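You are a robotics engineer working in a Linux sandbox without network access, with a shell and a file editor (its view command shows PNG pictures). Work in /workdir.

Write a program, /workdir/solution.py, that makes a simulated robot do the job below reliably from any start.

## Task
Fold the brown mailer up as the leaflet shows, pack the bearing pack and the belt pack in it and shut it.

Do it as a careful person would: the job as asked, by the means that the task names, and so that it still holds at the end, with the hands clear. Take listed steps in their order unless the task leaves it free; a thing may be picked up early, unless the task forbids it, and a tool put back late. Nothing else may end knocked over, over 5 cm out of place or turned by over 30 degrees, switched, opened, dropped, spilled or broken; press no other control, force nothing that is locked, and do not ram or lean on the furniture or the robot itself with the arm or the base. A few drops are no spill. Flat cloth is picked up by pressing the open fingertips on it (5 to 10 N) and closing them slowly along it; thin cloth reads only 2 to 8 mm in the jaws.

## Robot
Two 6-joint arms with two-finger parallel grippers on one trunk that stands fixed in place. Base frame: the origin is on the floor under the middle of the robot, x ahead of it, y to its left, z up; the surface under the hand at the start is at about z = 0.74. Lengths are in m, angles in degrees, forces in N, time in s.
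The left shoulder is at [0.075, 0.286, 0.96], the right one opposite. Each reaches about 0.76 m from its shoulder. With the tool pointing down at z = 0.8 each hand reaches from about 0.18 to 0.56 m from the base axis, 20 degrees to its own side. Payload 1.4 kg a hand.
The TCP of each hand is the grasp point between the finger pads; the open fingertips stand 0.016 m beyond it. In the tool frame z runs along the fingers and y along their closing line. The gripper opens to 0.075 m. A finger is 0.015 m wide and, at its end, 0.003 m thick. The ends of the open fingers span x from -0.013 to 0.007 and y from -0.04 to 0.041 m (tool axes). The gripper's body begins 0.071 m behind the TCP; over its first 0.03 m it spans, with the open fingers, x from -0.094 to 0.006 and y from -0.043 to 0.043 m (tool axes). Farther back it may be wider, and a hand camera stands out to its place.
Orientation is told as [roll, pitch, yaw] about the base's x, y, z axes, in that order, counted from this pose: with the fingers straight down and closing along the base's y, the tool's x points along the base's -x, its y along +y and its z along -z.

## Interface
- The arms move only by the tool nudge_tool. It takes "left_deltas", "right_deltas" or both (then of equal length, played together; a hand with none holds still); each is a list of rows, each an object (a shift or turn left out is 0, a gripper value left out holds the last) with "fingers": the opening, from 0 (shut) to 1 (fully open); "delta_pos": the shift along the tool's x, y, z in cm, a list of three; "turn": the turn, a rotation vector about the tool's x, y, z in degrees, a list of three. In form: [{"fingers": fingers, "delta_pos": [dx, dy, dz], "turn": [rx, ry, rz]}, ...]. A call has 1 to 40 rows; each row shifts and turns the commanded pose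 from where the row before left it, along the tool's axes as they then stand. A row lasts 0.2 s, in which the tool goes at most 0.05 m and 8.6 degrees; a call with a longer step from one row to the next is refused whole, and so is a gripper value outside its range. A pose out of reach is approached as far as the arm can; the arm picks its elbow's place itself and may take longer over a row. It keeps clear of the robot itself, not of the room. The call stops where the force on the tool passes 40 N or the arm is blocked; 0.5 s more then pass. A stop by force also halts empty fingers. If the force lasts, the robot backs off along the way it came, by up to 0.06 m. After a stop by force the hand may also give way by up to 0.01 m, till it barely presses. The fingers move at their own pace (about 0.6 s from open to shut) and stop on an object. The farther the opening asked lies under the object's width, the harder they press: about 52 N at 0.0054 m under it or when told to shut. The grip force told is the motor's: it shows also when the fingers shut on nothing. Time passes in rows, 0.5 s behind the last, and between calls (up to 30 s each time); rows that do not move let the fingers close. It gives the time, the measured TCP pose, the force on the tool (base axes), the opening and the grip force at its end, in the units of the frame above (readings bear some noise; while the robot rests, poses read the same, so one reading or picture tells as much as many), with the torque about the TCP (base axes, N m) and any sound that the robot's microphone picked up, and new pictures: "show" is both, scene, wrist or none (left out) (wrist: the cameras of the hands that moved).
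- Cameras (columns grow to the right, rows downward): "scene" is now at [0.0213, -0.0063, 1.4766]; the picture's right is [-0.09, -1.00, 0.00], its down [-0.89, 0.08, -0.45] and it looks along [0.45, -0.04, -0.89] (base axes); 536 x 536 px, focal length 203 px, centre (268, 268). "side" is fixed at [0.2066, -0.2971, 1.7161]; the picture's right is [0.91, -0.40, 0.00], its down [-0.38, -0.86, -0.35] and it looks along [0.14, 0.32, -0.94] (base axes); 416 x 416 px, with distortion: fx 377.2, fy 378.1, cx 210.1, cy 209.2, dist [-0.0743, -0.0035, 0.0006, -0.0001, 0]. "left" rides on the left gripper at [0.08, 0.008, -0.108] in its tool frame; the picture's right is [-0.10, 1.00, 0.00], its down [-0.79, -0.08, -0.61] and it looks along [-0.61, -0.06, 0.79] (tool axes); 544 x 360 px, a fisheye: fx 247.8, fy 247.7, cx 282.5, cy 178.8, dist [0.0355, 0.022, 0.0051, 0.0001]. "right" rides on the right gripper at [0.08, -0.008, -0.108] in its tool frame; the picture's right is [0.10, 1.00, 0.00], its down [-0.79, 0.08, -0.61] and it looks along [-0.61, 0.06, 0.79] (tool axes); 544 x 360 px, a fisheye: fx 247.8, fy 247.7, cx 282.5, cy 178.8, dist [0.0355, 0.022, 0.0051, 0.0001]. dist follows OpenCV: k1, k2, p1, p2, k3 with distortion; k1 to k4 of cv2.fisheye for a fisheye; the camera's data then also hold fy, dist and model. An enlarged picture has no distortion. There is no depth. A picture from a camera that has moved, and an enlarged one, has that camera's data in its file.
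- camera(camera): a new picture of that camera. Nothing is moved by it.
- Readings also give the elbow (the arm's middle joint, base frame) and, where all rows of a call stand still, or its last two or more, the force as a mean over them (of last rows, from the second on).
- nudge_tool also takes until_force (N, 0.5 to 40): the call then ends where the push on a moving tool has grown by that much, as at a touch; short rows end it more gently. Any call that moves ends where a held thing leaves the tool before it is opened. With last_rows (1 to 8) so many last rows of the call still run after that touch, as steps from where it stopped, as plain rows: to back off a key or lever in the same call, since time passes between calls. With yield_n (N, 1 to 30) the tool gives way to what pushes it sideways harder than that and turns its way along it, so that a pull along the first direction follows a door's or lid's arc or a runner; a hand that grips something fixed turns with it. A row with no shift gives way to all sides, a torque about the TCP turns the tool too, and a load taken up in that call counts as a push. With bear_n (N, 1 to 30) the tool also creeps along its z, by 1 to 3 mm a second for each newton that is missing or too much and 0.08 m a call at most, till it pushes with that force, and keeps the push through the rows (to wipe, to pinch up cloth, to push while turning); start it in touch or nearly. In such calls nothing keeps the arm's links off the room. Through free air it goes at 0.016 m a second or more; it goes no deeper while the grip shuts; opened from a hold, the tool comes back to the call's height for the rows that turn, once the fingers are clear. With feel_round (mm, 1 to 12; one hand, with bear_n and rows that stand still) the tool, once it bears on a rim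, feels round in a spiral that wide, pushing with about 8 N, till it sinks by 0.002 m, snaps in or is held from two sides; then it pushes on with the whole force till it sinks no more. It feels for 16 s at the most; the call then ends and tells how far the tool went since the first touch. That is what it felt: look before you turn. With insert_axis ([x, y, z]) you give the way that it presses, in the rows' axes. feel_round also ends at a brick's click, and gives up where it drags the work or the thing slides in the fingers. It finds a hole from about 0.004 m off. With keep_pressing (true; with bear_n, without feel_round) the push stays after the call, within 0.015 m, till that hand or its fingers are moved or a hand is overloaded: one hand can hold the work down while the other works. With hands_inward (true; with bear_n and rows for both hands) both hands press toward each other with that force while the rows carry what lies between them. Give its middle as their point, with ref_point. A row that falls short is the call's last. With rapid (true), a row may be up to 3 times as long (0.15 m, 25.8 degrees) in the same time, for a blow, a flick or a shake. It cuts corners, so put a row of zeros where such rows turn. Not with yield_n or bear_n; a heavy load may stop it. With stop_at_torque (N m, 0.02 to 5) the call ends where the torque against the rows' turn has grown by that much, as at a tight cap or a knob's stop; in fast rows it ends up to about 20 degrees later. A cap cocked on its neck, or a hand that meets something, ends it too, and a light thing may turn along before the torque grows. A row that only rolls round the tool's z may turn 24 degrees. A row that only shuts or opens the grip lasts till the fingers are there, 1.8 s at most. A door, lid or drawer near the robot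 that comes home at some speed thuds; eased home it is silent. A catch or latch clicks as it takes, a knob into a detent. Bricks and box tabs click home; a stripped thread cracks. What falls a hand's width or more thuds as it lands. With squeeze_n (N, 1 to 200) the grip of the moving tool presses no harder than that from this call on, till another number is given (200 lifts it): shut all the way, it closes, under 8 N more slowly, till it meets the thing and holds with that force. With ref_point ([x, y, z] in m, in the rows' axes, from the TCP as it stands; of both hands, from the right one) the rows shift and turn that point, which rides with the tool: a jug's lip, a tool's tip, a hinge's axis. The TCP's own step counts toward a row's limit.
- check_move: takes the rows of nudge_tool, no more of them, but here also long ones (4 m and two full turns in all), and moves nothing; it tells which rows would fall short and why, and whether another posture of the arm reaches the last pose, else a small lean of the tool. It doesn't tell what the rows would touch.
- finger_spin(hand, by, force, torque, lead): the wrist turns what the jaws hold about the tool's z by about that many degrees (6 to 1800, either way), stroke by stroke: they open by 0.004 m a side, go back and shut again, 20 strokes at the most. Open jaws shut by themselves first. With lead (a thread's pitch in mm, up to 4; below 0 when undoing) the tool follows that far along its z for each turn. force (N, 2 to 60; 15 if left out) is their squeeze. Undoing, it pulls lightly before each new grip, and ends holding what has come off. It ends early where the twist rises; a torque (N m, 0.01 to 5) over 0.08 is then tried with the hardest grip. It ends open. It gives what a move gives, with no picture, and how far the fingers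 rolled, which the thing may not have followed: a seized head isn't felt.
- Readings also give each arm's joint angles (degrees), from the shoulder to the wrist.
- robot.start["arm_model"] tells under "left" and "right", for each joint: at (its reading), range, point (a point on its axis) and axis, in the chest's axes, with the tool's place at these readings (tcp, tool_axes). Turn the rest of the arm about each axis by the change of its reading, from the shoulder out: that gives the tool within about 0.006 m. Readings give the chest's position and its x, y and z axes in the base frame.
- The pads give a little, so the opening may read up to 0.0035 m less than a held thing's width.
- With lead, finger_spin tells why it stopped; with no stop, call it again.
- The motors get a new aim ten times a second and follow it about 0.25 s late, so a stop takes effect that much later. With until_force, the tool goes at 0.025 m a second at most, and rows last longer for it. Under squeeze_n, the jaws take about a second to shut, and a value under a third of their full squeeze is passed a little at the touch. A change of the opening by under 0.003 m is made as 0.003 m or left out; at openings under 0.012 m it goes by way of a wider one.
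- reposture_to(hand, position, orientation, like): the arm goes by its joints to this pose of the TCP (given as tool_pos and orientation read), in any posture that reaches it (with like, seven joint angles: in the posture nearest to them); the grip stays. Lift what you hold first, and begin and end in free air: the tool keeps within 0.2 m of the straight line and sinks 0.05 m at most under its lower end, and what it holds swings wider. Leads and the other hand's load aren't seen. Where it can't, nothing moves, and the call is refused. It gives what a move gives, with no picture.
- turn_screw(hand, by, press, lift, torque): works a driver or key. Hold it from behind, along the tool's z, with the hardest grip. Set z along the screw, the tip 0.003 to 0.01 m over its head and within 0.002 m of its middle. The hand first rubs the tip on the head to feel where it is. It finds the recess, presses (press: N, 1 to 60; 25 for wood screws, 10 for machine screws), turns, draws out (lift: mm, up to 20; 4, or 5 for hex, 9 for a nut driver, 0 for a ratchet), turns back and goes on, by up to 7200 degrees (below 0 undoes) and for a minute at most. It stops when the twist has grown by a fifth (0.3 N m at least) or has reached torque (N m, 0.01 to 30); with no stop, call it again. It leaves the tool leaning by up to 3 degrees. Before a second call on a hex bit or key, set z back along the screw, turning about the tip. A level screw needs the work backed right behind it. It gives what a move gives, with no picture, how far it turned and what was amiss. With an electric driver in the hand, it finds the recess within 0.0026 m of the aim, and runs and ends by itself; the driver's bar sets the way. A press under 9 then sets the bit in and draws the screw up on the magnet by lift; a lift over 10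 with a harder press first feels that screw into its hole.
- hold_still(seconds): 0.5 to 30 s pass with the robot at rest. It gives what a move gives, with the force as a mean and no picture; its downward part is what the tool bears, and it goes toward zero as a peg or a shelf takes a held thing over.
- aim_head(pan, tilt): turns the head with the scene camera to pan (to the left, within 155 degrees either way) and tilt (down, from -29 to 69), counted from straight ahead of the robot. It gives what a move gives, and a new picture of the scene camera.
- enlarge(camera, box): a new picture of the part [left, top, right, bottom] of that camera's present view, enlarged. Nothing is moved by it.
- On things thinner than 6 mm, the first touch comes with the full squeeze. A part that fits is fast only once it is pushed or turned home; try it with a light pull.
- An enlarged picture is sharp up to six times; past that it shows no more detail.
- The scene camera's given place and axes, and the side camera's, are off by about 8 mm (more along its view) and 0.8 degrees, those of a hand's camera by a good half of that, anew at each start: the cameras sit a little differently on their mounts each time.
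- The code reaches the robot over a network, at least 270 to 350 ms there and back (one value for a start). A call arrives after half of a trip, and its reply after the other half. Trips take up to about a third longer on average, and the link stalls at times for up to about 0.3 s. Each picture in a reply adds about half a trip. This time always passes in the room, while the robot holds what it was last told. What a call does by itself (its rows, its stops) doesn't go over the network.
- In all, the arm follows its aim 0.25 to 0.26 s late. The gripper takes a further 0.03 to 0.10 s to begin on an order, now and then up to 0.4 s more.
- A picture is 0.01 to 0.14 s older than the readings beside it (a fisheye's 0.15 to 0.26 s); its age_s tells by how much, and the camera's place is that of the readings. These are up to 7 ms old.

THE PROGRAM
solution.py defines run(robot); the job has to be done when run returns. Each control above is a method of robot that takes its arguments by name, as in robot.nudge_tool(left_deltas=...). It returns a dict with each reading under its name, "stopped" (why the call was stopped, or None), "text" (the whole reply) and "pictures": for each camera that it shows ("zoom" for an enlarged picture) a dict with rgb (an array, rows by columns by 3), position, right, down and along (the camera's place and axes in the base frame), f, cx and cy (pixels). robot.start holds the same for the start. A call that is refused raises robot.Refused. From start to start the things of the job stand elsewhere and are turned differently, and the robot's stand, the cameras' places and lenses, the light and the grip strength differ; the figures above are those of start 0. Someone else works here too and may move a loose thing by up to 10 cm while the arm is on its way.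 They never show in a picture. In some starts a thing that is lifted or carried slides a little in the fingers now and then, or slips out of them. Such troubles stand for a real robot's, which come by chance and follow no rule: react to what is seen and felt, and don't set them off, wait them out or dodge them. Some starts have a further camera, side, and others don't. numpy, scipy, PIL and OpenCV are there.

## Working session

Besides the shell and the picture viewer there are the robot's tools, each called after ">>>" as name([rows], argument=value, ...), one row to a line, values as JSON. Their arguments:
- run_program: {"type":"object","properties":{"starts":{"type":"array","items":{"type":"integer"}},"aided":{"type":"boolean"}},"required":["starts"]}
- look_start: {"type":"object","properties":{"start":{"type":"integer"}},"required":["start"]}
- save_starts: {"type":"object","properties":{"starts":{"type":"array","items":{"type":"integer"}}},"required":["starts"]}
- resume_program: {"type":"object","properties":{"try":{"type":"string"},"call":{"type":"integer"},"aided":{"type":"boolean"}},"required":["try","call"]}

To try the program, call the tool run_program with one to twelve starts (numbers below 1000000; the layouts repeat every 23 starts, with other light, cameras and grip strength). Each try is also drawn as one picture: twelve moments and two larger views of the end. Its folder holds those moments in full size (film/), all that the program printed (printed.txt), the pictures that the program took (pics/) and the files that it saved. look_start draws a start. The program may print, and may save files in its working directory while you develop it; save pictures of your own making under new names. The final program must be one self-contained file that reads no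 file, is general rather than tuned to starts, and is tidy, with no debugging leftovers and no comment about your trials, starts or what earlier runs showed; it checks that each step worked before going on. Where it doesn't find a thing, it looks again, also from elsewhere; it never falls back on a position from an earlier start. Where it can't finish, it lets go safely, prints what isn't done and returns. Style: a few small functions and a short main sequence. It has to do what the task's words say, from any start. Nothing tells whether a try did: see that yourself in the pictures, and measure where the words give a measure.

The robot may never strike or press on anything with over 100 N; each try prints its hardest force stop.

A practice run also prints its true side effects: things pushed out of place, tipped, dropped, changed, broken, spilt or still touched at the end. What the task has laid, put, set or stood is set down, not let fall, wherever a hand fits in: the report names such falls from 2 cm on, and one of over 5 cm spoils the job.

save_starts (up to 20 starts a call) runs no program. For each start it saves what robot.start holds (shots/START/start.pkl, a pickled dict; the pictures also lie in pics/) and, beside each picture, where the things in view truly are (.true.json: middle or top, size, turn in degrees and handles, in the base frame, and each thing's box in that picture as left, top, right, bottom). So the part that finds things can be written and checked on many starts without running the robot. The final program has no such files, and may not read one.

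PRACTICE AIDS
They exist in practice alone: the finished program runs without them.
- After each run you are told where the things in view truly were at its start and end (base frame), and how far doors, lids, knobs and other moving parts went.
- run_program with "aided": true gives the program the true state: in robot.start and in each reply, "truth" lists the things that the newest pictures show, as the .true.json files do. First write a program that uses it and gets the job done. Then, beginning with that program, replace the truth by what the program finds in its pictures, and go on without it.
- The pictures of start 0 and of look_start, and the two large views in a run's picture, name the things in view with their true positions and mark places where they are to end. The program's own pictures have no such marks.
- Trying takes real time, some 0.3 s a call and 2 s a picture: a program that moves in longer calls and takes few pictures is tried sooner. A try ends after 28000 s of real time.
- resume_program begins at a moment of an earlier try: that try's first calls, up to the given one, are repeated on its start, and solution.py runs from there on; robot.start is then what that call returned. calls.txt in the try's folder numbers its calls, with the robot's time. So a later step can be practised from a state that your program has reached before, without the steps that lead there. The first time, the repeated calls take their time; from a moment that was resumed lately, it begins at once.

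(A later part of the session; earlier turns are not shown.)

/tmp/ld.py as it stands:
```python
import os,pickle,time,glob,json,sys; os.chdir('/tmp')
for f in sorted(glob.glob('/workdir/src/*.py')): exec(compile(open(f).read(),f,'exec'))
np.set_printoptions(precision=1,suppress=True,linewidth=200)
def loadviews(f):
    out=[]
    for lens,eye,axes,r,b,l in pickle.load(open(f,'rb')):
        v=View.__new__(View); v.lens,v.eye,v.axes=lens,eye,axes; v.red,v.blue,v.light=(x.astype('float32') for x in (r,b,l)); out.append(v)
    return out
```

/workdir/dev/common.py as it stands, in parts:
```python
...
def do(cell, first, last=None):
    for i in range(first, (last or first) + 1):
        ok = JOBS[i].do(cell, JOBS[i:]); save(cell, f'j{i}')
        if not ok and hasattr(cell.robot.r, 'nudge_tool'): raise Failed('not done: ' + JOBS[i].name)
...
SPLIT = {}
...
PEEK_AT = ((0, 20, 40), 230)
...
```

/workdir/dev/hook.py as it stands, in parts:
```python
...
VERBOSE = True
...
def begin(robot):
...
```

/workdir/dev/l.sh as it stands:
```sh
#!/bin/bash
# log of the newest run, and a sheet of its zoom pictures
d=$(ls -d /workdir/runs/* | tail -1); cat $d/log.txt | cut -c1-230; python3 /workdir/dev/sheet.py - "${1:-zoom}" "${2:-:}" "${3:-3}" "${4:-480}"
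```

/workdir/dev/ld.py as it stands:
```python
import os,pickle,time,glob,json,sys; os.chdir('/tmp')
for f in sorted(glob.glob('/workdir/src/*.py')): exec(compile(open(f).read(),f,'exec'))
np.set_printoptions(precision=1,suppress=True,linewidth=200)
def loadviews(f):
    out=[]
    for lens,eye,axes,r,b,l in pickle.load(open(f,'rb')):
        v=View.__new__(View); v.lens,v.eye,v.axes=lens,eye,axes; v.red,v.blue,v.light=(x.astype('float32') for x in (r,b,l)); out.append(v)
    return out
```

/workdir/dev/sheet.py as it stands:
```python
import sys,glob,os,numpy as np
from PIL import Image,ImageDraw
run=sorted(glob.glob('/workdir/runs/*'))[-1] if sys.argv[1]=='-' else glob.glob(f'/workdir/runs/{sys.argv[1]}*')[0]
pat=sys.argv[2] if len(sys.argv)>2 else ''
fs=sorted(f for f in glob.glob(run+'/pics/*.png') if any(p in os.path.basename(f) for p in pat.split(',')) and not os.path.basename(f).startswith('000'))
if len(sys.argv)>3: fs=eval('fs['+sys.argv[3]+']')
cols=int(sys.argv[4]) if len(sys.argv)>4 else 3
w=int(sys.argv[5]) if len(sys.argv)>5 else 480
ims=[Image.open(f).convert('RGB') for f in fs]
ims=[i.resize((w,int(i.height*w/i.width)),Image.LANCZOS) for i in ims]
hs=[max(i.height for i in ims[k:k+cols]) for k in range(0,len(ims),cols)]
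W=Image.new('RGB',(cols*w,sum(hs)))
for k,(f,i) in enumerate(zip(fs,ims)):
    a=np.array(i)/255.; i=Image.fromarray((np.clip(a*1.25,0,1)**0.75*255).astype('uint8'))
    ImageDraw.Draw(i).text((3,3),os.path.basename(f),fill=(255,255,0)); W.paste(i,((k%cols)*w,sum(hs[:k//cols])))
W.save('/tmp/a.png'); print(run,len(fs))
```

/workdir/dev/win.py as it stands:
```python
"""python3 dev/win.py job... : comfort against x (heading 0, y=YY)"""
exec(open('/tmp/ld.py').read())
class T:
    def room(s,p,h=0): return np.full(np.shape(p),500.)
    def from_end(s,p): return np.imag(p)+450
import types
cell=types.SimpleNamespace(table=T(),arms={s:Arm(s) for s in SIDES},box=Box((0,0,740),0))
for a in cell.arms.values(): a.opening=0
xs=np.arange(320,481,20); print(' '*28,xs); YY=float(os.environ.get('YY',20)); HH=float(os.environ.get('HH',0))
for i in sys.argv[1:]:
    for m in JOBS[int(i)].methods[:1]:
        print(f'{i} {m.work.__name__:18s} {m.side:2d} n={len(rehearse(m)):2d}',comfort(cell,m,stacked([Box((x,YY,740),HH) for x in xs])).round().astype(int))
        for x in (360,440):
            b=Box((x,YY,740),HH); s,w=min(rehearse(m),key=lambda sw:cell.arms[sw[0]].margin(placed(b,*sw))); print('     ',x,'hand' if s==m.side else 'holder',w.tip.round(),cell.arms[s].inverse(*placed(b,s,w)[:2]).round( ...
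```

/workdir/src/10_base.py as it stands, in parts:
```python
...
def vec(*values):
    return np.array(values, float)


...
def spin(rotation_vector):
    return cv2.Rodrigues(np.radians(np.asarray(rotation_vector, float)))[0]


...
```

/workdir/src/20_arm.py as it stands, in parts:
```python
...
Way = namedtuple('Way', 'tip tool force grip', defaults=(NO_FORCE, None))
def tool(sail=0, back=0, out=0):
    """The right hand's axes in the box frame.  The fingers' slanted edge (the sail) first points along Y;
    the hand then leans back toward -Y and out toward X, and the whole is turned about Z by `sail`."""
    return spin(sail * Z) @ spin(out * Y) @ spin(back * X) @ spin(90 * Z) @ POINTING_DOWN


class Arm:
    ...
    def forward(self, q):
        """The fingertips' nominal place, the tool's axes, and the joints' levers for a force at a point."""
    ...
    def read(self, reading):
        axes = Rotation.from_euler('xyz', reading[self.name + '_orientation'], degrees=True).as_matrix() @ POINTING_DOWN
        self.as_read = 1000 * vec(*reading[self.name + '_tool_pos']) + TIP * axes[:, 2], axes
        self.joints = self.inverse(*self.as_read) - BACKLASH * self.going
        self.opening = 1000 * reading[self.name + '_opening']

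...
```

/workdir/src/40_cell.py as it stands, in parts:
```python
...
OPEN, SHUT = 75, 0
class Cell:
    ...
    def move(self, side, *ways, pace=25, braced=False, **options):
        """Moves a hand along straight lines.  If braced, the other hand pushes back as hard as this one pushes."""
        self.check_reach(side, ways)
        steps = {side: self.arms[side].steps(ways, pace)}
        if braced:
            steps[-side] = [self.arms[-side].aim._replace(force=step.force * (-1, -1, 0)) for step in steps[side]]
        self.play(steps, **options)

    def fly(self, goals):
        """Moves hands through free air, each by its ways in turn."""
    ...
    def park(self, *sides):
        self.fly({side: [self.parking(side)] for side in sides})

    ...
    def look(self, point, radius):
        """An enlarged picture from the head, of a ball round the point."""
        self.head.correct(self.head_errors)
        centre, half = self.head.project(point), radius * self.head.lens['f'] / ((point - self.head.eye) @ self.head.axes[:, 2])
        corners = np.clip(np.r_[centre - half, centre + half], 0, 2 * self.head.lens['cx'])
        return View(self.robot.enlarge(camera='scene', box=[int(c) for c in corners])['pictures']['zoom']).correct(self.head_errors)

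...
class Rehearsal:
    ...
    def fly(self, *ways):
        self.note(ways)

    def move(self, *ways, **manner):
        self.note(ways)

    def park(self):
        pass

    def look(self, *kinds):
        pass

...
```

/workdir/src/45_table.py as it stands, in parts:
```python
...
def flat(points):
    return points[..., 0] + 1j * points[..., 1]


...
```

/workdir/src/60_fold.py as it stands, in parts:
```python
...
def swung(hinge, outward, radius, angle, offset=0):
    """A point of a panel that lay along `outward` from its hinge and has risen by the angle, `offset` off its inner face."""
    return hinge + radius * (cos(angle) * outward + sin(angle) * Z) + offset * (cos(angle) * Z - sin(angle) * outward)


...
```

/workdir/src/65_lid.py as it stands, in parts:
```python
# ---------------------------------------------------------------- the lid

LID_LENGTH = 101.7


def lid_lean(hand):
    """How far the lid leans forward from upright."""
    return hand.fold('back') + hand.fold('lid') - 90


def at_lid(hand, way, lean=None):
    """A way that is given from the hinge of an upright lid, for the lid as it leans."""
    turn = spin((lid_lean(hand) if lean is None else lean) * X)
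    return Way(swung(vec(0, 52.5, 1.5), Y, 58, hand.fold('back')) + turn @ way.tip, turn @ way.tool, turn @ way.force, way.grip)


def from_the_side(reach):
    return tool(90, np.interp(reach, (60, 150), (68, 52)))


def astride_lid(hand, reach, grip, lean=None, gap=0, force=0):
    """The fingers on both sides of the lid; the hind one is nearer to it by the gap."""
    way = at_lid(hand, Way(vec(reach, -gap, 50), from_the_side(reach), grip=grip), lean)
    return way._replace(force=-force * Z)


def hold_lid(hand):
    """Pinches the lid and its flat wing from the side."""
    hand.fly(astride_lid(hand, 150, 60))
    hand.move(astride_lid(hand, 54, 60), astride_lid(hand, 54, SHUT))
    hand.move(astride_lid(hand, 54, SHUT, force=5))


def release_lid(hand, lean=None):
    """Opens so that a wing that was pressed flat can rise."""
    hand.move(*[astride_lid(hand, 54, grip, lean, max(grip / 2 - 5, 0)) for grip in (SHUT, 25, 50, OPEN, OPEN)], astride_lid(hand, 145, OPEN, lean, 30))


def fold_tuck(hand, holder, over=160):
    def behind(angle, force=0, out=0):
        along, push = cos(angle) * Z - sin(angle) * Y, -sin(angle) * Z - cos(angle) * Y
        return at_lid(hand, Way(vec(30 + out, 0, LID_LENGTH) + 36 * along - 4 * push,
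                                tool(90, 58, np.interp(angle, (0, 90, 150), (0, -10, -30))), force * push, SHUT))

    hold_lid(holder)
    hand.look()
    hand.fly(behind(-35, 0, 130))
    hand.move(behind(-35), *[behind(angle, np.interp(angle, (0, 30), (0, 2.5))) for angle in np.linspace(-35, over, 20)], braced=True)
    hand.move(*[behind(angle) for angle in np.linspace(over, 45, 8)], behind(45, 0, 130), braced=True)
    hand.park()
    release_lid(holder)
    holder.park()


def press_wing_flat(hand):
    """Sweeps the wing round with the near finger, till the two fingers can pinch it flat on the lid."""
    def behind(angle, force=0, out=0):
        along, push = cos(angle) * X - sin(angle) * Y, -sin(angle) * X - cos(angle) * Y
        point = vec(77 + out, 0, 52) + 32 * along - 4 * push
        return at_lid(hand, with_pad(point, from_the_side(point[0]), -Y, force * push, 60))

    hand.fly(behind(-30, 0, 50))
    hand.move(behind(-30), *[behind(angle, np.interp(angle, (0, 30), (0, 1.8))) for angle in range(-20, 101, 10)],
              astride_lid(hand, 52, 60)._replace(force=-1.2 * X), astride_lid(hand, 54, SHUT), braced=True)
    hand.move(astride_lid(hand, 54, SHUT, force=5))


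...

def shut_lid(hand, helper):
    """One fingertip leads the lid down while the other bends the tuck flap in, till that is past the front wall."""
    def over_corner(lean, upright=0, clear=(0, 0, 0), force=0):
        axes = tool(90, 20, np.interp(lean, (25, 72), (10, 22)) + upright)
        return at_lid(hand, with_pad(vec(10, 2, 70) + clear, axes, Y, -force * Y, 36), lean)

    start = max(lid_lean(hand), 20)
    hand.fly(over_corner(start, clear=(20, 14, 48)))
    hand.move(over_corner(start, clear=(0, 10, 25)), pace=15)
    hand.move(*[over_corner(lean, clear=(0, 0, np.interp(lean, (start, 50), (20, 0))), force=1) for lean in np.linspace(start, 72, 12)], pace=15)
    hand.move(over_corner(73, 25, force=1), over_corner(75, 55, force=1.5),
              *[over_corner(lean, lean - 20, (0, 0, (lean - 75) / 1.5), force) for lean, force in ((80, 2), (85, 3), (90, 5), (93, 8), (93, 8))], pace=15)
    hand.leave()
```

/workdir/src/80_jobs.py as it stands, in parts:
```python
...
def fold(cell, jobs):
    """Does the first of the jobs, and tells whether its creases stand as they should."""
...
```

View /tmp/a.png

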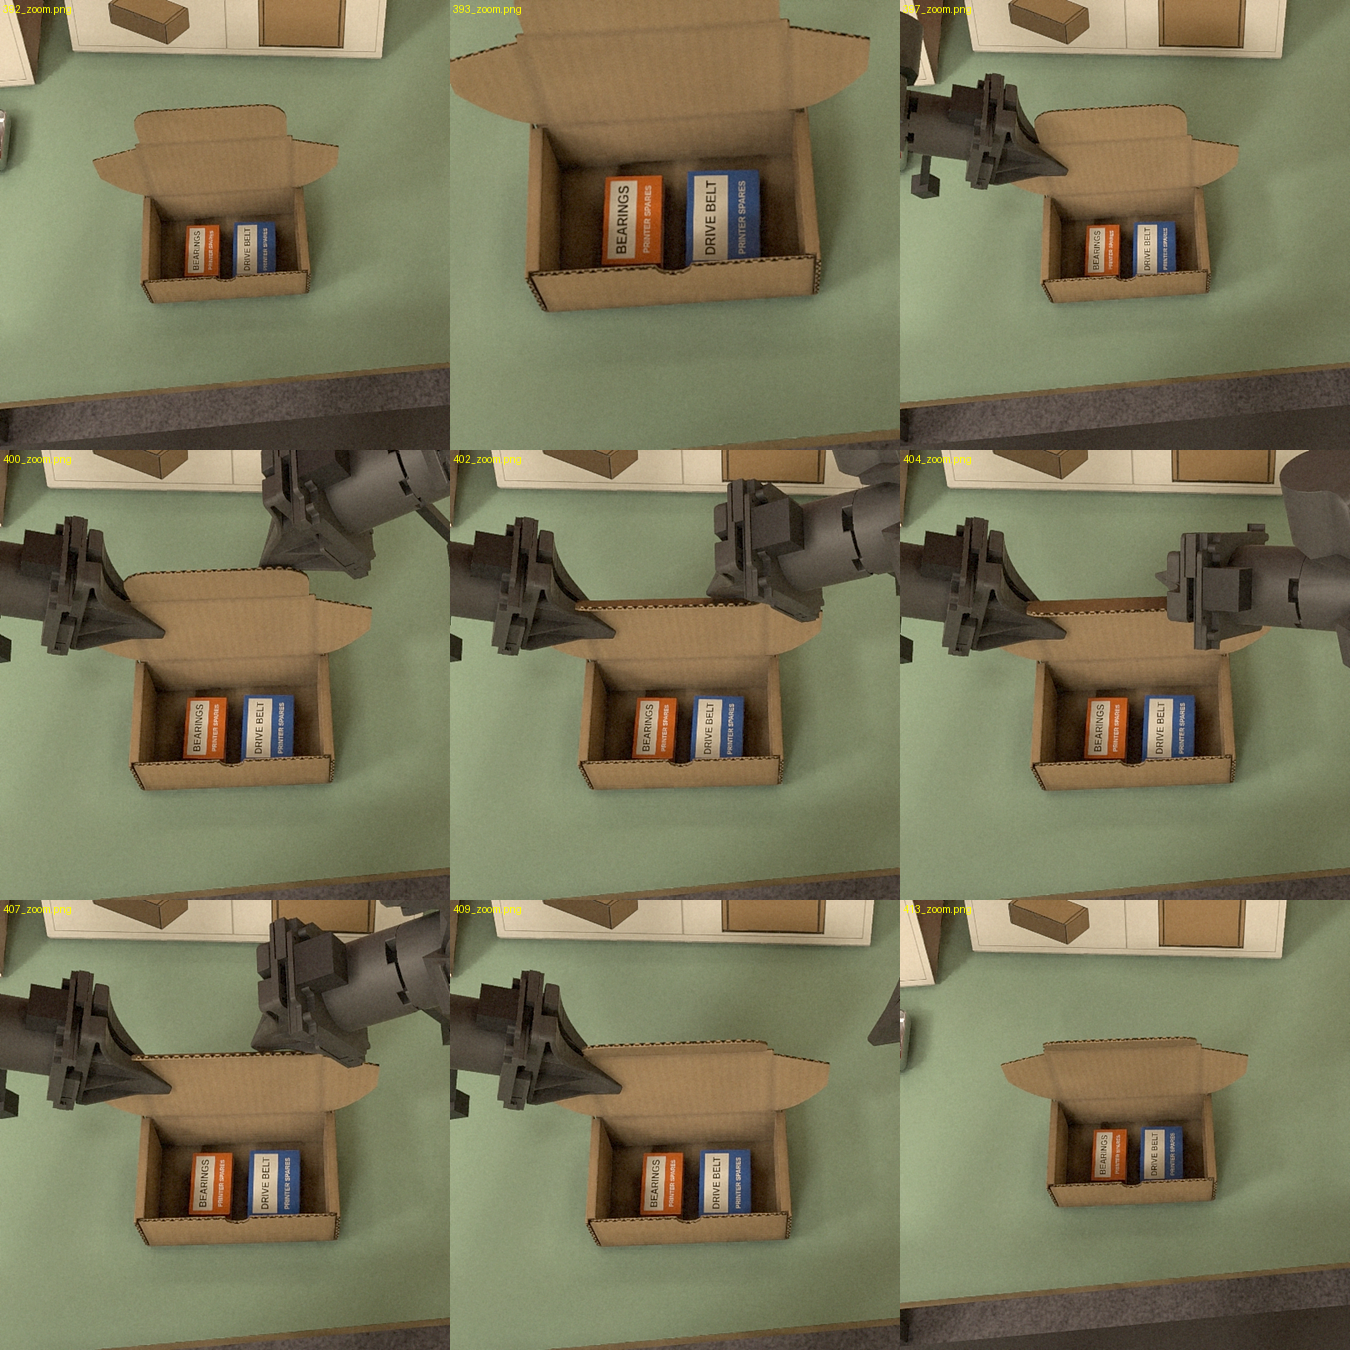

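```bash
cd /workdir
python3 - <<'EOF'
p='src/65_lid.py'; s=open(p).read()
s=s.replace("+ 36 * along - 4 * push","+ 40 * along - 4 * push").replace("np.interp(angle, (0, 30), (0, 2.5))) for angle in np.linspace(-35, over, 20)","np.interp(angle, (-10, 20), (0, 3.6))) for angle in np.linspace(-35, over, 21)")
s=s.replace("np.interp(angle, (0, 30), (0, 1.8))","np.interp(angle, (-10, 20), (0, 2.5))").replace("+ 32 * along - 4 * push","+ 35 * along - 4 * push").replace("force=-1.2 * X","force=-2 * X")
open(p,'w').write(s)
EOF
cat > dev/x.py <<'EOF'
def run(robot):
    global VERBOSE, PEEK_AT; VERBOSE = True; PEEK_AT = ((0, 20, 80), 200)
    cell = begin(robot)
    SPLIT['fold_tuck'] = 8; SPLIT['press_wing_flat'] = 8; SPLIT['fold_wings'] = 6
    do(cell, 13, 14)
EOF
python3 dev/mk.py dev/x.py 070 pre13
```

```text
resume 070_start0 call 324
dry run: worst margin 6 ('left', array([-54.,  10.,  86.])) lowest body [35, 'left', array([-54.,   3.,  94.])]
```

>>> resume_program(try="070_start0", call=324, aided=true)

```text
start 0: the program crashed; ended at 852 s after 19 calls; force stops 0; side effects: none; picture: runs/071_start0/film.png
truly, at the start (base frame, m): brown mailer middle [0.391, -0.078, 0.741], turned -73.0 degrees; bearing pack middle [0.341, 0.198, 0.748], turned -30.0 degrees; brown mailer inside top [0.395, -0.077, 0.743], turned -73.0 degrees; belt pack middle [0.318, -0.303, 0.748], turned -83.0 degrees; brown mailer right front ear middle [0.347, -0.205, 0.741], turned to -0.0 degrees (shut 90.0, open 0.0); brown mailer left front ear middle [0.283, 0.001, 0.741], turned to -0.0 degrees (shut 90.0, open 0.0); brown mailer left inner wall middle [0.337, 0.095, 0.741], turned to 0.0 degrees (shut 90.0, open 0.0); brown mailer left wall top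 middle [0.347, 0.065, 0.741], turned to 0.0 degrees (shut 90.0, open 0.0); brown mailer right outer wall middle [0.426, -0.19, 0.741], turned to -0.0 degrees (shut 90.0, open 0.0); brown mailer right wall top middle [0.436, -0.221, 0.741], turned to 0.0 degrees (shut 90.0, open 0.0); brown mailer left outer wall middle [0.356, 0.034, 0.741], turned to -0.0 degrees (shut 90.0, open 0.0); brown mailer front wall middle [0.314, -0.102, 0.741], turned to 0.0 degrees (shut 90.0, open 0.0); brown mailer right inner wall middle [0.445, -0.252, 0.741], turned to 0.0 degrees (shut 90.0, open 0.0); brown mailer left back ear middle [0.436, 0.049, 0.741], turned to 0.0 degrees (shut 90.0, open 0.0); brown mailer right back ear middle [0.5, -0.157, 0.741], turned to 0.0 degrees (shut 90.0, open 0.0); brown mailer back wall middle [0.469, -0.054, 0.741], turned to -0.0 degrees (shut 90.0, open 0.0)
truly, at the end (base frame, m): brown mailer middle [0.372, 0.035, 0.741], turned -93.0 degrees; bearing pack middle [0.375, 0.063, 0.751], turned -4.0 degrees; brown mailer inside top [0.376, 0.035, 0.743], turned -93.0 degrees; belt pack middle [0.37, 0.004, 0.751], turned -4.0 degrees; brown mailer left wall top middle [0.376, 0.12, 0.8], turned to 80.8 degrees (shut 90.0, open 0.0); brown mailer left lid wing middle [0.428, 0.131, 0.851], turned to 0.5 degrees (shut 90.0, open 0.0); silicone sock middle [0.323, 0.498, 0.75], turned -90.0 degrees; brown mailer left outer wall middle [0.376, 0.124, 0.771], turned to 89.6 degrees (shut 90.0, open 0.0); brown mailer left inner wall middle [0.376, 0.117, 0.772], turned to 98.4 degrees (shut 90.0, open 0.0); brown mailer right lid wing middle [0.419, -0.065, 0.851], turned to 0.2 degrees (shut 90.0, open 0.0); brown mailer right wall top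 middle [0.368, -0.05, 0.8], turned to 80.6 degrees (shut 90.0, open 0.0); brown mailer tuck flap middle [0.411, 0.034, 0.924], turned to 26.0 degrees (shut 90.0, open 0.0); brown mailer right outer wall middle [0.368, -0.053, 0.771], turned to 89.6 degrees (shut 90.0, open 0.0); brown mailer front wall middle [0.32, 0.038, 0.77], turned to 90.6 degrees (shut 90.0, open 0.0); brown mailer right inner wall middle [0.368, -0.046, 0.772], turned to 98.6 degrees (shut 90.0, open 0.0); brown mailer lid middle [0.423, 0.033, 0.85], turned to 1.2 degrees (shut 90.0, open 0.0)
truly, parts that move: brown mailer right front ear turns from 90 (shut) to 0 (open) degrees: -0 at the start, -0 to 89.5 on the way, 89.5 at the end; brown mailer left front ear turns from 90 (shut) to 0 (open) degrees: -0 at the start, -0 to -0 on the way, -0 at the end; brown mailer left inner wall turns from 90 (shut) to 0 (open) degrees: 0 at the start, 0 to 98.4 on the way, 98.4 at the end; brown mailer left wall top turns from 90 (shut) to 0 (open) degrees: 0 at the start, 0 to 80.8 on the way, 80.8 at the end; brown mailer right outer wall turns from 90 (shut) to 0 (open) degrees: -0 at the start, -0 to 89.6 on the way, 89.6 at the end; brown mailer right wall top turns from 90 (shut) to 0 (open) degrees: 0 at the start, 0 to 80.6 on the way, 80.6 at the end; brown mailer left outer wall turns from 90 (shut) to 0 (open) degrees: -0 at the start, -0 to 89.6 on the way, 89.6 at the end; brown mailer front wall turns from 90 (shut) to 0 (open) degrees: 0 at the start, 0 to 90.9 on the way, 90.6 at the end
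Traceback (most recent call last):
  File "solution.py", line 1703, in run
    do(cell, 13, 14)
    ~~^^^^^^^^^^^^^^
  File "solution.py", line 1682, in do
    if not ok and hasattr(cell.robot.r, 'nudge_tool'): raise Failed('not done: ' + JOBS[i].name)
                                                       ^^^^^^^^^^^^^^^^^^^^^^^^^^^^^^^^^^^^^^^^^
<run_path>.Failed: not done: fold the tuck flap
```

```bash
cd /workdir && dev/l.sh zoom -6:-2 2 700 | tail -18; ls runs/071*/film
```

```text
  [331] TRUE [0.381, 0.042, 0.742] -4.0 tilt 1 back=90 lid=4 tuck=19
332 829s r aim [ 30.  10. 156.] err [ 3.5 26.3 17.8] F [-0.  7.  6.] o 0.0 
332 829s l aim [-54.  51. 109.] err [1.7 1.  1.4] F [-2.  1.  5.] o 2.4 g 52
  [333] TRUE [0.381, 0.042, 0.742] -4.0 tilt 0 back=90 tuck=45
334 832s r aim [ 30.  33. 125.] err [ 7.7 37.9 30.6] F [ 3. -5.  6.] o 0.0 
334 832s l aim [-54.  51. 109.] err [ 2.9 -2.1  1.3] F [-3.  5.  5.] o 2.0 g 52
  [335] TRUE [0.381, 0.041, 0.741] -3.0 tilt 0 back=90 lid=2 tuck=43
336 836s r aim [ 30.  24. 192.] err [-0.2  3.8  1.9] F [ 2. -9. -1.] o 0.0 
336 836s l aim [-54.  51. 109.] err [ 5.4 -6.4  1.4] F [-0. -2.  3.] o 2.0 g 52
  [337] TRUE [0.371, 0.036, 0.741] -3.0 tilt 0 back=90 lid=0 tuck=29
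338 839s r aim [160.  24. 192.] err [-0.2 -1.3 -2.3] F [-1.  1. -3.] o 0.0 
338 839s l aim [-54.  51. 109.] err [ 5.6 -6.1  1.4] F [ 0. -2.  3.] o 2.0 g 52
  [339] TRUE [0.371, 0.036, 0.742] -3.0 tilt 0 back=90 tuck=26
341 847s l aim [-145.   21.  109.] err [-1.   0.  -1.6] F [ 2. -0. -4.] o 74.8 
  [343] TRUE [0.372, 0.035, 0.741] -3.0 tilt 0 lid=1
  seen [373.5  29.8 740.3] -3.0 lid=-7 tuck=41
== checkpoint j13 call 343 t 852
/workdir/runs/071_start0 4
00_748s.png
01_748s.png
02_791s.png
03_791s.png
04_791s.png
05_791s.png
06_836s.png
07_836s.png
08_836s.png
09_836s.png
10_852s.png
11_852s.png
```

View /tmp/a.png

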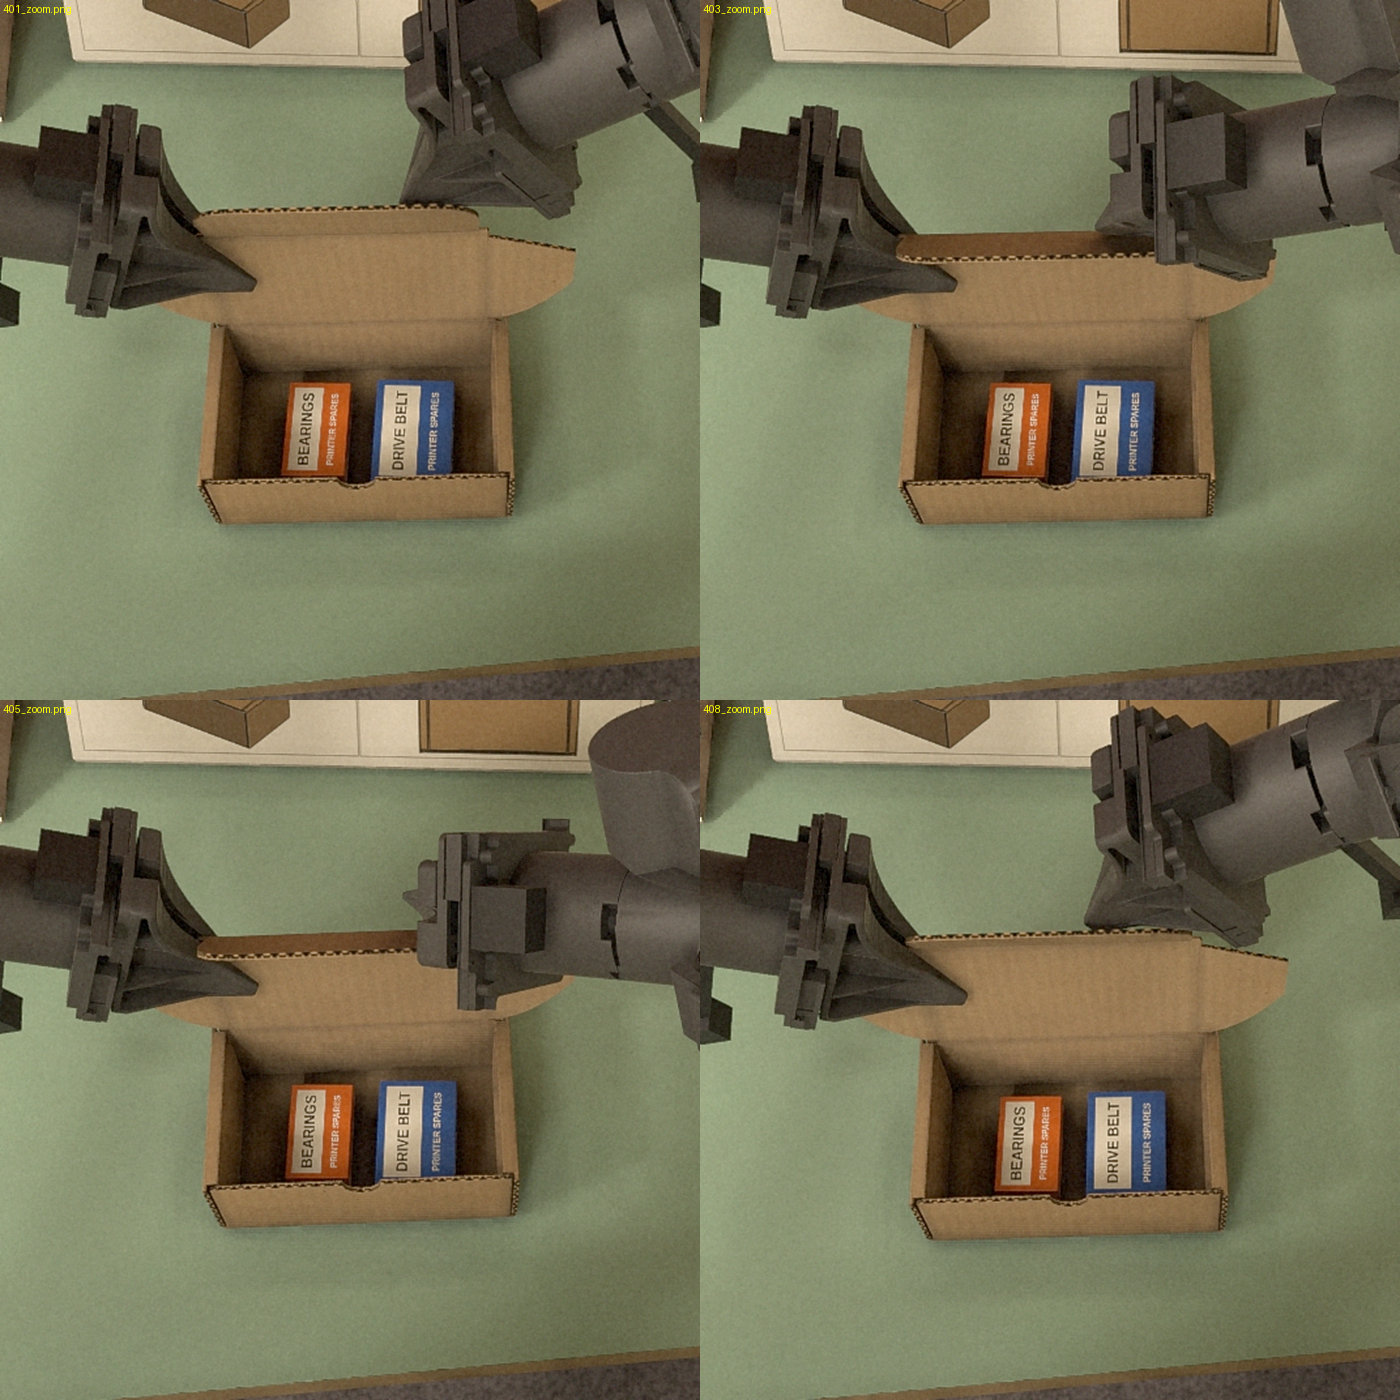

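```bash
cd /workdir && grep -A1 '^330' runs/071*/log.txt | head -3; python3 - <<'EOF'
p='src/65_lid.py'; s=open(p).read()
s=s.replace("vec(30 + out, 0, LID_LENGTH) + 40 * along","vec(out, 0, LID_LENGTH) + 44 * along").replace("np.interp(angle, (-10, 20), (0, 3.6))","np.interp(angle, (-15, 10, 100, 140), (0, 5, 5, 4))").replace("behind(-35, 0, 130)","behind(-35, 0, 140)").replace("behind(45, 0, 130)","behind(45, 0, 140)")
open(p,'w').write(s)
EOF
sed -i "s/SPLIT\['fold_tuck'\] = 8/SPLIT['fold_tuck'] = 4/" dev/x.py; python3 dev/mk.py dev/x.py 070 pre13
```

```text
330 826s r aim [ 30.  37. 199.] err [ 6.6  0.5 -7.1] F [-0. 13.  2.] o 0.0 
330 826s l aim [-54.  51. 109.] err [-1.1  3.4  1.4] F [-3. -3.  4.] o 2.4 g 52
  [331] TRUE [0.381, 0.042, 0.742] -4.0 tilt 1 back=90 lid=4 tuck=19
resume 070_start0 call 324
dry run: worst margin 6 ('left', array([-54.,  10.,  86.])) lowest body [35, 'left', array([-54.,   3.,  94.])]
```

>>> resume_program(try="070_start0", call=324, aided=true)

```text
start 0: the program crashed; ended at 860 s after 27 calls; force stops 0; side effects: none; picture: runs/072_start0/film.png
truly, at the start (base frame, m): brown mailer middle [0.391, -0.078, 0.741], turned -73.0 degrees; bearing pack middle [0.341, 0.198, 0.748], turned -30.0 degrees; brown mailer inside top [0.395, -0.077, 0.743], turned -73.0 degrees; belt pack middle [0.318, -0.303, 0.748], turned -83.0 degrees; brown mailer right front ear middle [0.347, -0.205, 0.741], turned to -0.0 degrees (shut 90.0, open 0.0); brown mailer left front ear middle [0.283, 0.001, 0.741], turned to -0.0 degrees (shut 90.0, open 0.0); brown mailer left inner wall middle [0.337, 0.095, 0.741], turned to 0.0 degrees (shut 90.0, open 0.0); brown mailer left wall top middle [0.347, 0.065,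 0.741], turned to 0.0 degrees (shut 90.0, open 0.0); brown mailer right outer wall middle [0.426, -0.19, 0.741], turned to -0.0 degrees (shut 90.0, open 0.0); brown mailer right wall top middle [0.436, -0.221, 0.741], turned to 0.0 degrees (shut 90.0, open 0.0); brown mailer left outer wall middle [0.356, 0.034, 0.741], turned to -0.0 degrees (shut 90.0, open 0.0); brown mailer front wall middle [0.314, -0.102, 0.741], turned to 0.0 degrees (shut 90.0, open 0.0); brown mailer right inner wall middle [0.445, -0.252, 0.741], turned to 0.0 degrees (shut 90.0, open 0.0); brown mailer left back ear middle [0.436, 0.049, 0.741], turned to 0.0 degrees (shut 90.0, open 0.0); brown mailer right back ear middle [0.5, -0.157, 0.741], turned to 0.0 degrees (shut 90.0, open 0.0); brown mailer back wall middle [0.469, -0.054, 0.741], turned to -0.0 degrees (shut 90.0, open 0.0)
truly, at the end (base frame, m): brown mailer middle [0.381, 0.039, 0.741], turned -91.0 degrees; bearing pack middle [0.382, 0.068, 0.751], turned -4.0 degrees; brown mailer inside top [0.385, 0.039, 0.743], turned -91.0 degrees; belt pack middle [0.378, 0.009, 0.751], turned -4.0 degrees; brown mailer left wall top middle [0.383, 0.124, 0.8], turned to 80.8 degrees (shut 90.0, open 0.0); brown mailer left lid wing middle [0.434, 0.136, 0.851], turned to 0.0 degrees (shut 90.0, open 0.0); silicone sock middle [0.323, 0.498, 0.75], turned -90.0 degrees; brown mailer left outer wall middle [0.383, 0.128, 0.771], turned to 89.6 degrees (shut 90.0, open 0.0); brown mailer left inner wall middle [0.383, 0.121, 0.772], turned to 98.4 degrees (shut 90.0, open 0.0); brown mailer right lid wing middle [0.429, -0.06, 0.851], turned to 0.2 degrees (shut 90.0, open 0.0); brown mailer right wall top middle [0.378, -0.046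, 0.8], turned to 80.6 degrees (shut 90.0, open 0.0); brown mailer tuck flap middle [0.416, 0.038, 0.923], turned to 30.7 degrees (shut 90.0, open 0.0); brown mailer front wall middle [0.328, 0.041, 0.77], turned to 90.6 degrees (shut 90.0, open 0.0); brown mailer right outer wall middle [0.378, -0.049, 0.771], turned to 89.6 degrees (shut 90.0, open 0.0); brown mailer right inner wall middle [0.379, -0.042, 0.772], turned to 98.6 degrees (shut 90.0, open 0.0); brown mailer lid middle [0.431, 0.038, 0.85], turned to 1.8 degrees (shut 90.0, open 0.0)
truly, parts that move: brown mailer right front ear turns from 90 (shut) to 0 (open) degrees: -0 at the start, -0 to 89.5 on the way, 89.5 at the end; brown mailer left front ear turns from 90 (shut) to 0 (open) degrees: -0 at the start, -0 to -0 on the way, -0 at the end; brown mailer left inner wall turns from 90 (shut) to 0 (open) degrees: 0 at the start, 0 to 98.4 on the way, 98.4 at the end; brown mailer left wall top turns from 90 (shut) to 0 (open) degrees: 0 at the start, 0 to 80.8 on the way, 80.8 at the end; brown mailer right outer wall turns from 90 (shut) to 0 (open) degrees: -0 at the start, -0 to 89.6 on the way, 89.6 at the end; brown mailer right wall top turns from 90 (shut) to 0 (open) degrees: 0 at the start, 0 to 80.6 on the way, 80.6 at the end; brown mailer left outer wall turns from 90 (shut) to 0 (open) degrees: -0 at the start, -0 to 89.6 on the way, 89.6 at the end; brown mailer front wall turns from 90 (shut) to 0 (open) degrees: 0 at the start, 0 to 90.8 on the way, 90.6 at the end
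Traceback (most recent call last):
  File "solution.py", line 1703, in run
    do(cell, 13, 14)
    ~~^^^^^^^^^^^^^^
  File "solution.py", line 1682, in do
    if not ok and hasattr(cell.robot.r, 'nudge_tool'): raise Failed('not done: ' + JOBS[i].name)
                                                       ^^^^^^^^^^^^^^^^^^^^^^^^^^^^^^^^^^^^^^^^^
<run_path>.Failed: not done: fold the tuck flap
```

```bash
cd /workdir && dev/l.sh zoom 2:6 2 600 | grep -v ' l aim' | tail -24
```

```text
  seen [383.4  37.9 740.3] -1.7 
329 822s r aim [140.  77. 196.] err [ 1.8 -2.3 -3.2] F [ 1. -8. -0.] o 0.0 
330 825s r aim [ -0.  64. 203.] err [ 2.5  1.3 -3.1] F [-4.  9.  0.] o 0.0 
  [331] TRUE [0.382, 0.043, 0.742] -1.0 tilt 0 back=90
332 828s r aim [ -0.  35. 203.] err [ 3.3  2.2 -6.3] F [-1. 13.  2.] o 0.0 
  [333] TRUE [0.388, 0.042, 0.742] -4.0 tilt 0 back=90 lid=5 tuck=21
334 830s r aim [  0.  12. 184.] err [ 13.8 -28.  -30.9] F [-0.  2.  1.] o 0.0 
  [335] TRUE [0.393, 0.039, 0.742] -2.0 tilt 0 back=90 lid=4 tuck=41
336 833s r aim [ -0.   6. 155.] err [ 25.7 -10.5 -34.4] F [-1.  3.  1.] o 0.0 
  [337] TRUE [0.387, 0.039, 0.742] -2.0 tilt 0 back=90 lid=3
338 835s r aim [ -0.  19. 129.] err [ 16.5  14.3 -11.4] F [-0.  0.  3.] o 0.0 
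  [339] TRUE [0.38, 0.038, 0.742] -2.0 tilt 1 back=90 lid=1 tuck=38
340 837s r aim [ -0.  32. 121.] err [11.1 16.3  3.2] F [  7. -11.   6.] o 0.0 
  [341] TRUE [0.382, 0.038, 0.742] -1.0 tilt 1 back=90 tuck=35
342 840s r aim [  0.   7. 148.] err [-0.1 -3.  -3.7] F [-0. -0. -5.] o 0.0 
  [343] TRUE [0.381, 0.039, 0.743] -2.0 tilt 1 back=90 tuck=37
344 843s r aim [  0.  21. 195.] err [-2.5 -4.6 -3. ] F [ 2. -9. -1.] o 0.0 
  [345] TRUE [0.381, 0.039, 0.743] -1.0 tilt 1 back=90 tuck=29
346 846s r aim [140.  21. 195.] err [ 0.1  0.9 -1.4] F [-1.  9. -0.] o 0.0 
  [347] TRUE [0.381, 0.039, 0.742] -1.0 tilt 1 back=90 tuck=31
  [351] TRUE [0.381, 0.039, 0.741] -1.0 tilt 0 
  seen [382.2  33.6 740.3] -1.9 tuck=35
== checkpoint j13 call 351 t 859
/workdir/runs/072_start0 4
```

View /tmp/a.png

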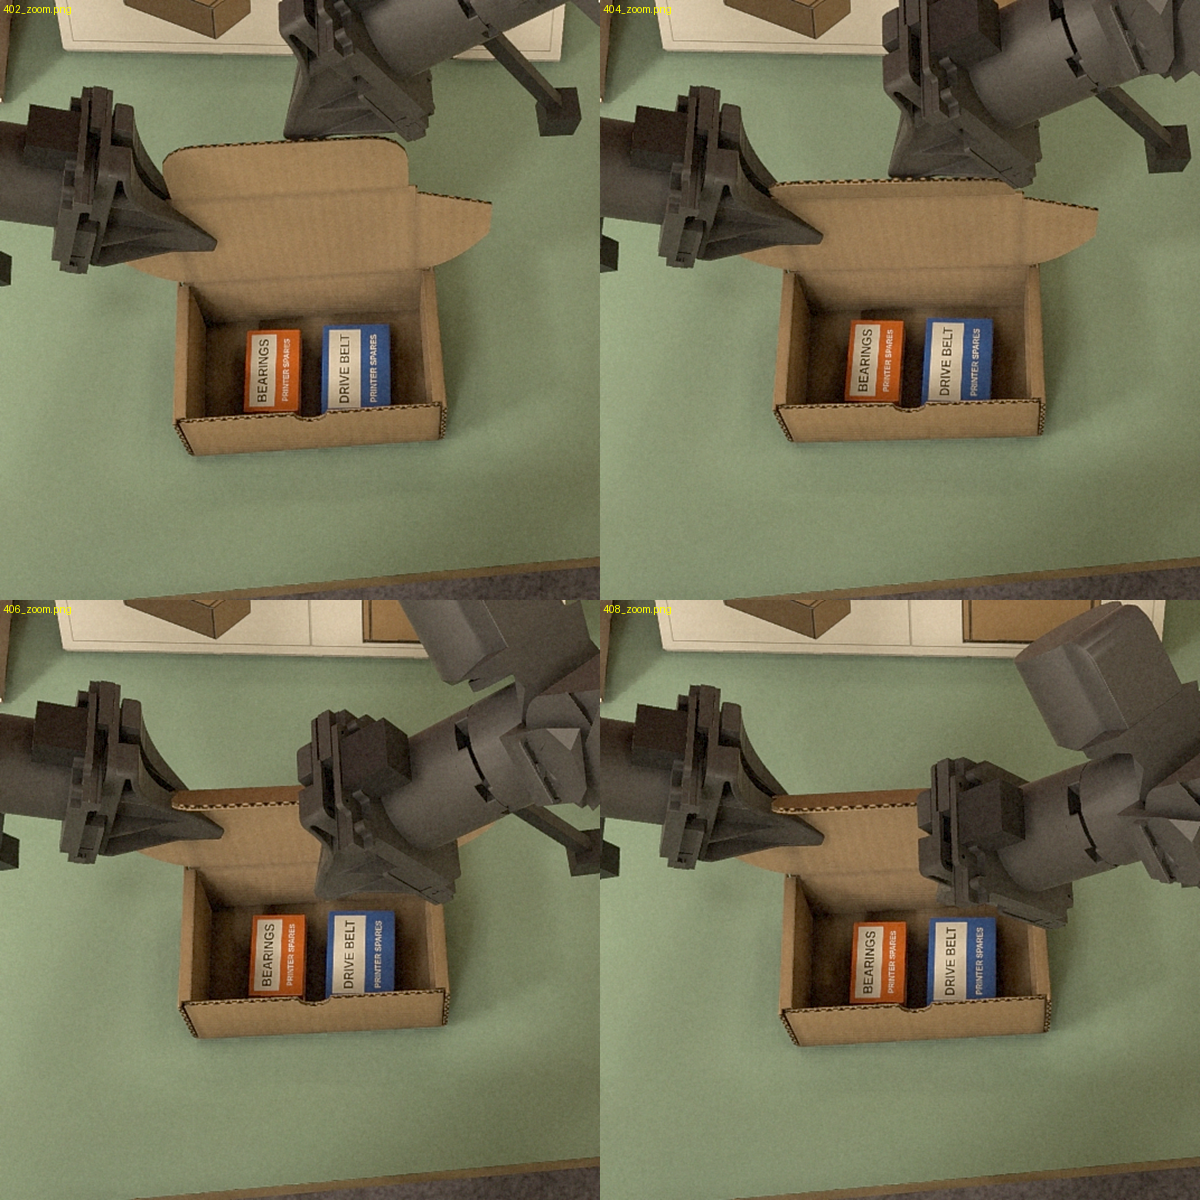

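```bash
cd /workdir
python3 - <<'EOF'
p='src/65_lid.py'; s=open(p).read()
tail=s[s.index('def shut_lid'):]
s='''# ---------------------------------------------------------------- the lid
# A flap of the lid is given by a point of its crease, the way out from there, the hand's lean, how far from
# the crease it is gripped, how far it is turned, and the force that bends it on.

Flap = namedtuple('Flap', 'hinge outward lean reach turn force')
TUCK, WING = Flap(vec(30, 0, 101.7), Z, 55, 20, 108, 4.5), Flap(vec(77, 0, 48), X, 69, 27, 100, 3.2)


def lid_lean(hand):
    """How far the lid leans forward from upright."""
    return hand.fold('back') + hand.fold('lid') - 90


def at_lid(hand, way, lean=None):
    """A way that is given from the hinge of an upright lid, for the lid as it leans."""
    turn = spin((lid_lean(hand) if lean is None else lean) * X)
    return Way(swung(vec(0, 52.5, 1.5), Y, 58, hand.fold('back')) + turn @ way.tip, turn @ way.tool, turn @ way.force, way.grip)


def at_flap(hand, flap, reach, grip, angle=0, back=0, ahead=0, force=0, lean=None):
    """The fingers on both sides of a flap that is folded by the angle.  They may be drawn back, or set ahead of its plane."""
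    turn = spin(angle * np.cross(Y, flap.outward))
    tip = reach * flap.outward - ahead * Y - back * tool(90, flap.lean)[:, 2]
    axes = tool(90, flap.lean - max(tip[0], 0) / 6)
    return at_lid(hand, Way(flap.hinge + turn @ tip, turn @ axes, -force * flap.outward, grip), lean)


def bearing_down(way):
    return way._replace(force=-5 * Z)


def hold_lid(hand):
    """Pinches the lid and its flat wing from the side."""
    hand.fly(at_flap(hand, WING, 70, 60))
    hand.move(at_flap(hand, WING, -23, 60), at_flap(hand, WING, -23, SHUT))
    hand.move(bearing_down(at_flap(hand, WING, -23, SHUT)))


def let_rise(hand, flap, lean=None):
    """Opens in front of the lid, so that a flap that was pressed flat on it can rise, and draws back."""
    hand.move(*[at_flap(hand, flap, -23, grip, ahead=max(grip / 2 - 5, 0), lean=lean) for grip in (SHUT, 25, 50, OPEN, OPEN)],
              at_flap(hand, flap, -15, OPEN, back=88, ahead=28, lean=lean))


def press_flat(hand, flap, start=0):
    """Turns a flap in the fingers.  Then the front finger bends it on, till it can be pinched flat on the lid."""
    rest = 0.6 * flap.turn - 12
    hand.fly(at_flap(hand, flap, flap.reach, 50, start, 60))
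    hand.move(at_flap(hand, flap, flap.reach, 50, start), at_flap(hand, flap, flap.reach, SHUT, start))
    hand.move(*[at_flap(hand, flap, flap.reach, SHUT, angle) for angle in (*np.linspace(start, flap.turn, 10), *np.linspace(flap.turn, rest, 5))])
    hand.move(at_flap(hand, flap, flap.reach, 30, rest), at_flap(hand, flap, flap.reach, 30, rest, 60),
              at_flap(hand, flap, 30, 42, back=50, ahead=5), at_flap(hand, flap, 45, 42, ahead=5))
    hand.move(*[at_flap(hand, flap, reach, grip, ahead=ahead, force=share * flap.force) for reach, grip, ahead, share in (
        (22, 42, 5, 0), (0, 42, 5, 0.8), (-12, 38, 7, 1), (-27, 28, 10, 0.9), (-27, 28, 10, 0.9), (-27, SHUT, 0, 0.6), (-23, SHUT, 0, 0))],
              pace=8, braced=True)


def fold_tuck(hand, holder):
    hold_lid(holder)
    hand.look()
    press_flat(hand, TUCK, hand.fold('tuck'))
    let_rise(hand, TUCK)
    hand.park()
    let_rise(holder, WING)
    holder.park()


def fold_wings(hand, holder):
    """Each hand in turn holds the lid while the other folds a wing.  The last one also bends the lid forward."""
    hold_lid(holder)
    hand.look()
    for worker, other in ((hand, holder), (holder, hand)):
        press_flat(worker, WING)
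        worker.move(bearing_down(at_flap(worker, WING, -23, SHUT)))
        let_rise(other, WING)
    hand.park()
    holder.move(*[bearing_down(at_flap(holder, WING, -23, SHUT, lean=lean)) for lean in (10, 20, 30, 40, 50, 58, 45, 33, 22)])
    let_rise(holder, WING, 22)
    holder.park()


'''+tail
open(p,'w').write(s)
EOF
python3 dev/win.py 13 14; cat dev/clr.py | head -40
```

```text
                             [320 340 360 380 400 420 440 460 480]
13 fold_tuck           1 n=13 [-52 -48 -44 -40 -36 -32 -29 -25 -21]
      360 hand [ 30.  36. 153.] [  39.   65.  144. -132.   73. -104.]
      440 hand [ 30.  36. 153.] [  30.   63.  130. -117.   64. -102.]
14 fold_wings          1 n=26 [-17 -10  -4   2   7  12  16  20  19]
      360 holder [54. 19. 85.] [ 17.  42. 158. -92.  37. -75.]
      440 holder [54. 19. 85.] [ 13.  43. 140. -72.  33. -77.]
exec(open('/tmp/ld.py').read())
from scipy.spatial import cKDTree, ConvexHull
def hullpts(P,sp=3):
    P=np.array(P,float); out=[]
    for s in ConvexHull(P).simplices:
        a,b,c=P[s]; n=int(max(np.linalg.norm(a-b),np.linalg.norm(a-c),np.linalg.norm(b-c))/sp)+1
        out+=[a+(b-a)*i/n+(c-a)*j/n for i in range(n+1) for j in range(n+1-i)]
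    return np.unique(np.round(np.array(out)/2)*2,axis=0)
def boxp(x,y,z): return [(a,b,c) for a in x for b in y for c in z]
LV=[(0,-6,2),(12,-15,3),(27,-28,5),(45,-45,13),(58,-65,20),(68,-94,25),(86,-94,37)]
def lev(d,xs,t): return [(6,0,-d),(xs,0,-d),(6,t*.6,-d),(max(xs/2,-25),t,-d),(xs,min(t,3+max(d-50,0)),-d)]
FING=np.vstack([hullpts(lev(*a)+lev(*b),2.5) for a,b in zip(LV,LV[1:])])
BODY={'base':hullpts(boxp((-90,6),(-57,57),(-86,-112)),4),'cam':np.vstack([hullpts(boxp((72,104),(-22,14),(-110,-145)),4),hullpts(boxp((6,90),(-8,4),(-118,-128)),4)]),
 'wrist':hullpts([(-44+33*cos(a),33*sin(a),z) for a in range(0,360,45) for z in (-112,-215)],5)}
def parts(way,grip):
    f=np.vstack([FING+(0,grip/2,0),(FING+(0,grip/2,0))*(1,-1,1)])
    P={'tip':f[f[:,2]>-13],'finger':f[(f[:,2]<=-13)&(f[:,2]>-50)],'sail':f[f[:,2]<=-50],**BODY}
    return {k:way.tip+v@way.tool.T for k,v in P.items()}
PP={n:np.c_[(np.argwhere(STENCILS[n][::4,::4])[:,::-1]*4-600)/2.,np.zeros(STENCILS[n][::4,::4].sum())] for n in PANELS}
B0=Box((0,0,0),90)
def nm(k): return k if isinstance(k,str) else k[0].replace(' ear','E')+'RL'[k[1]<0]
def clr(way,folds,side=1,grip=None,other=None,lim=7):
    g=way.grip if grip is None else grip; P=parts(placed(B0,side,way),g or 0); out=[]
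    for n,(ax,o) in Box((0,0,0),90,folds).frames().items():
        T=cKDTree(PP[n]@ax.T+o)
        for k,p in P.items():
            d,i=T.query(p,distance_upper_bound=lim+1.5); j=d.argmin()
            if d[j]<lim+1.5: out.append(f'{k}-{nm(n)} {d[j]-1.5:.0f}')
    for k,p in P.items():
        if k not in('tip','finger') and p[:,2].min()<18: out.append(f'{k}-TABLE {p[:,2].min():.0f}')
    if other is not None:
        Q=np.vstack(list(parts(placed(B0,-side,other),other.grip or 0).values())); d=cKDTree(Q).query(np.vstack(list(P.values())),distance_upper_bound=40)[0].min()
        if d<40: out.append(f'HANDS {d:.0f}')
    return ', '.join(out)
def both(kind,v): return {(kind,1):v,(kind,-1):v}
from scipy.ndimage import distance_transform_edt
DM={n:(distance_transform_edt(~STENCILS[n])/2).astype('float32') for n in PANELS}
def thin(p,sp): return p[np.unique(np.round(p/sp).astype(int),axis=0,return_index=True)[1]]
FT=thin(FING,4); BT=thin(np.vstack(list(BODY.values())),7)
def gap(way,folds,skip=(),grip=None,dmin=0,frames=None):
```

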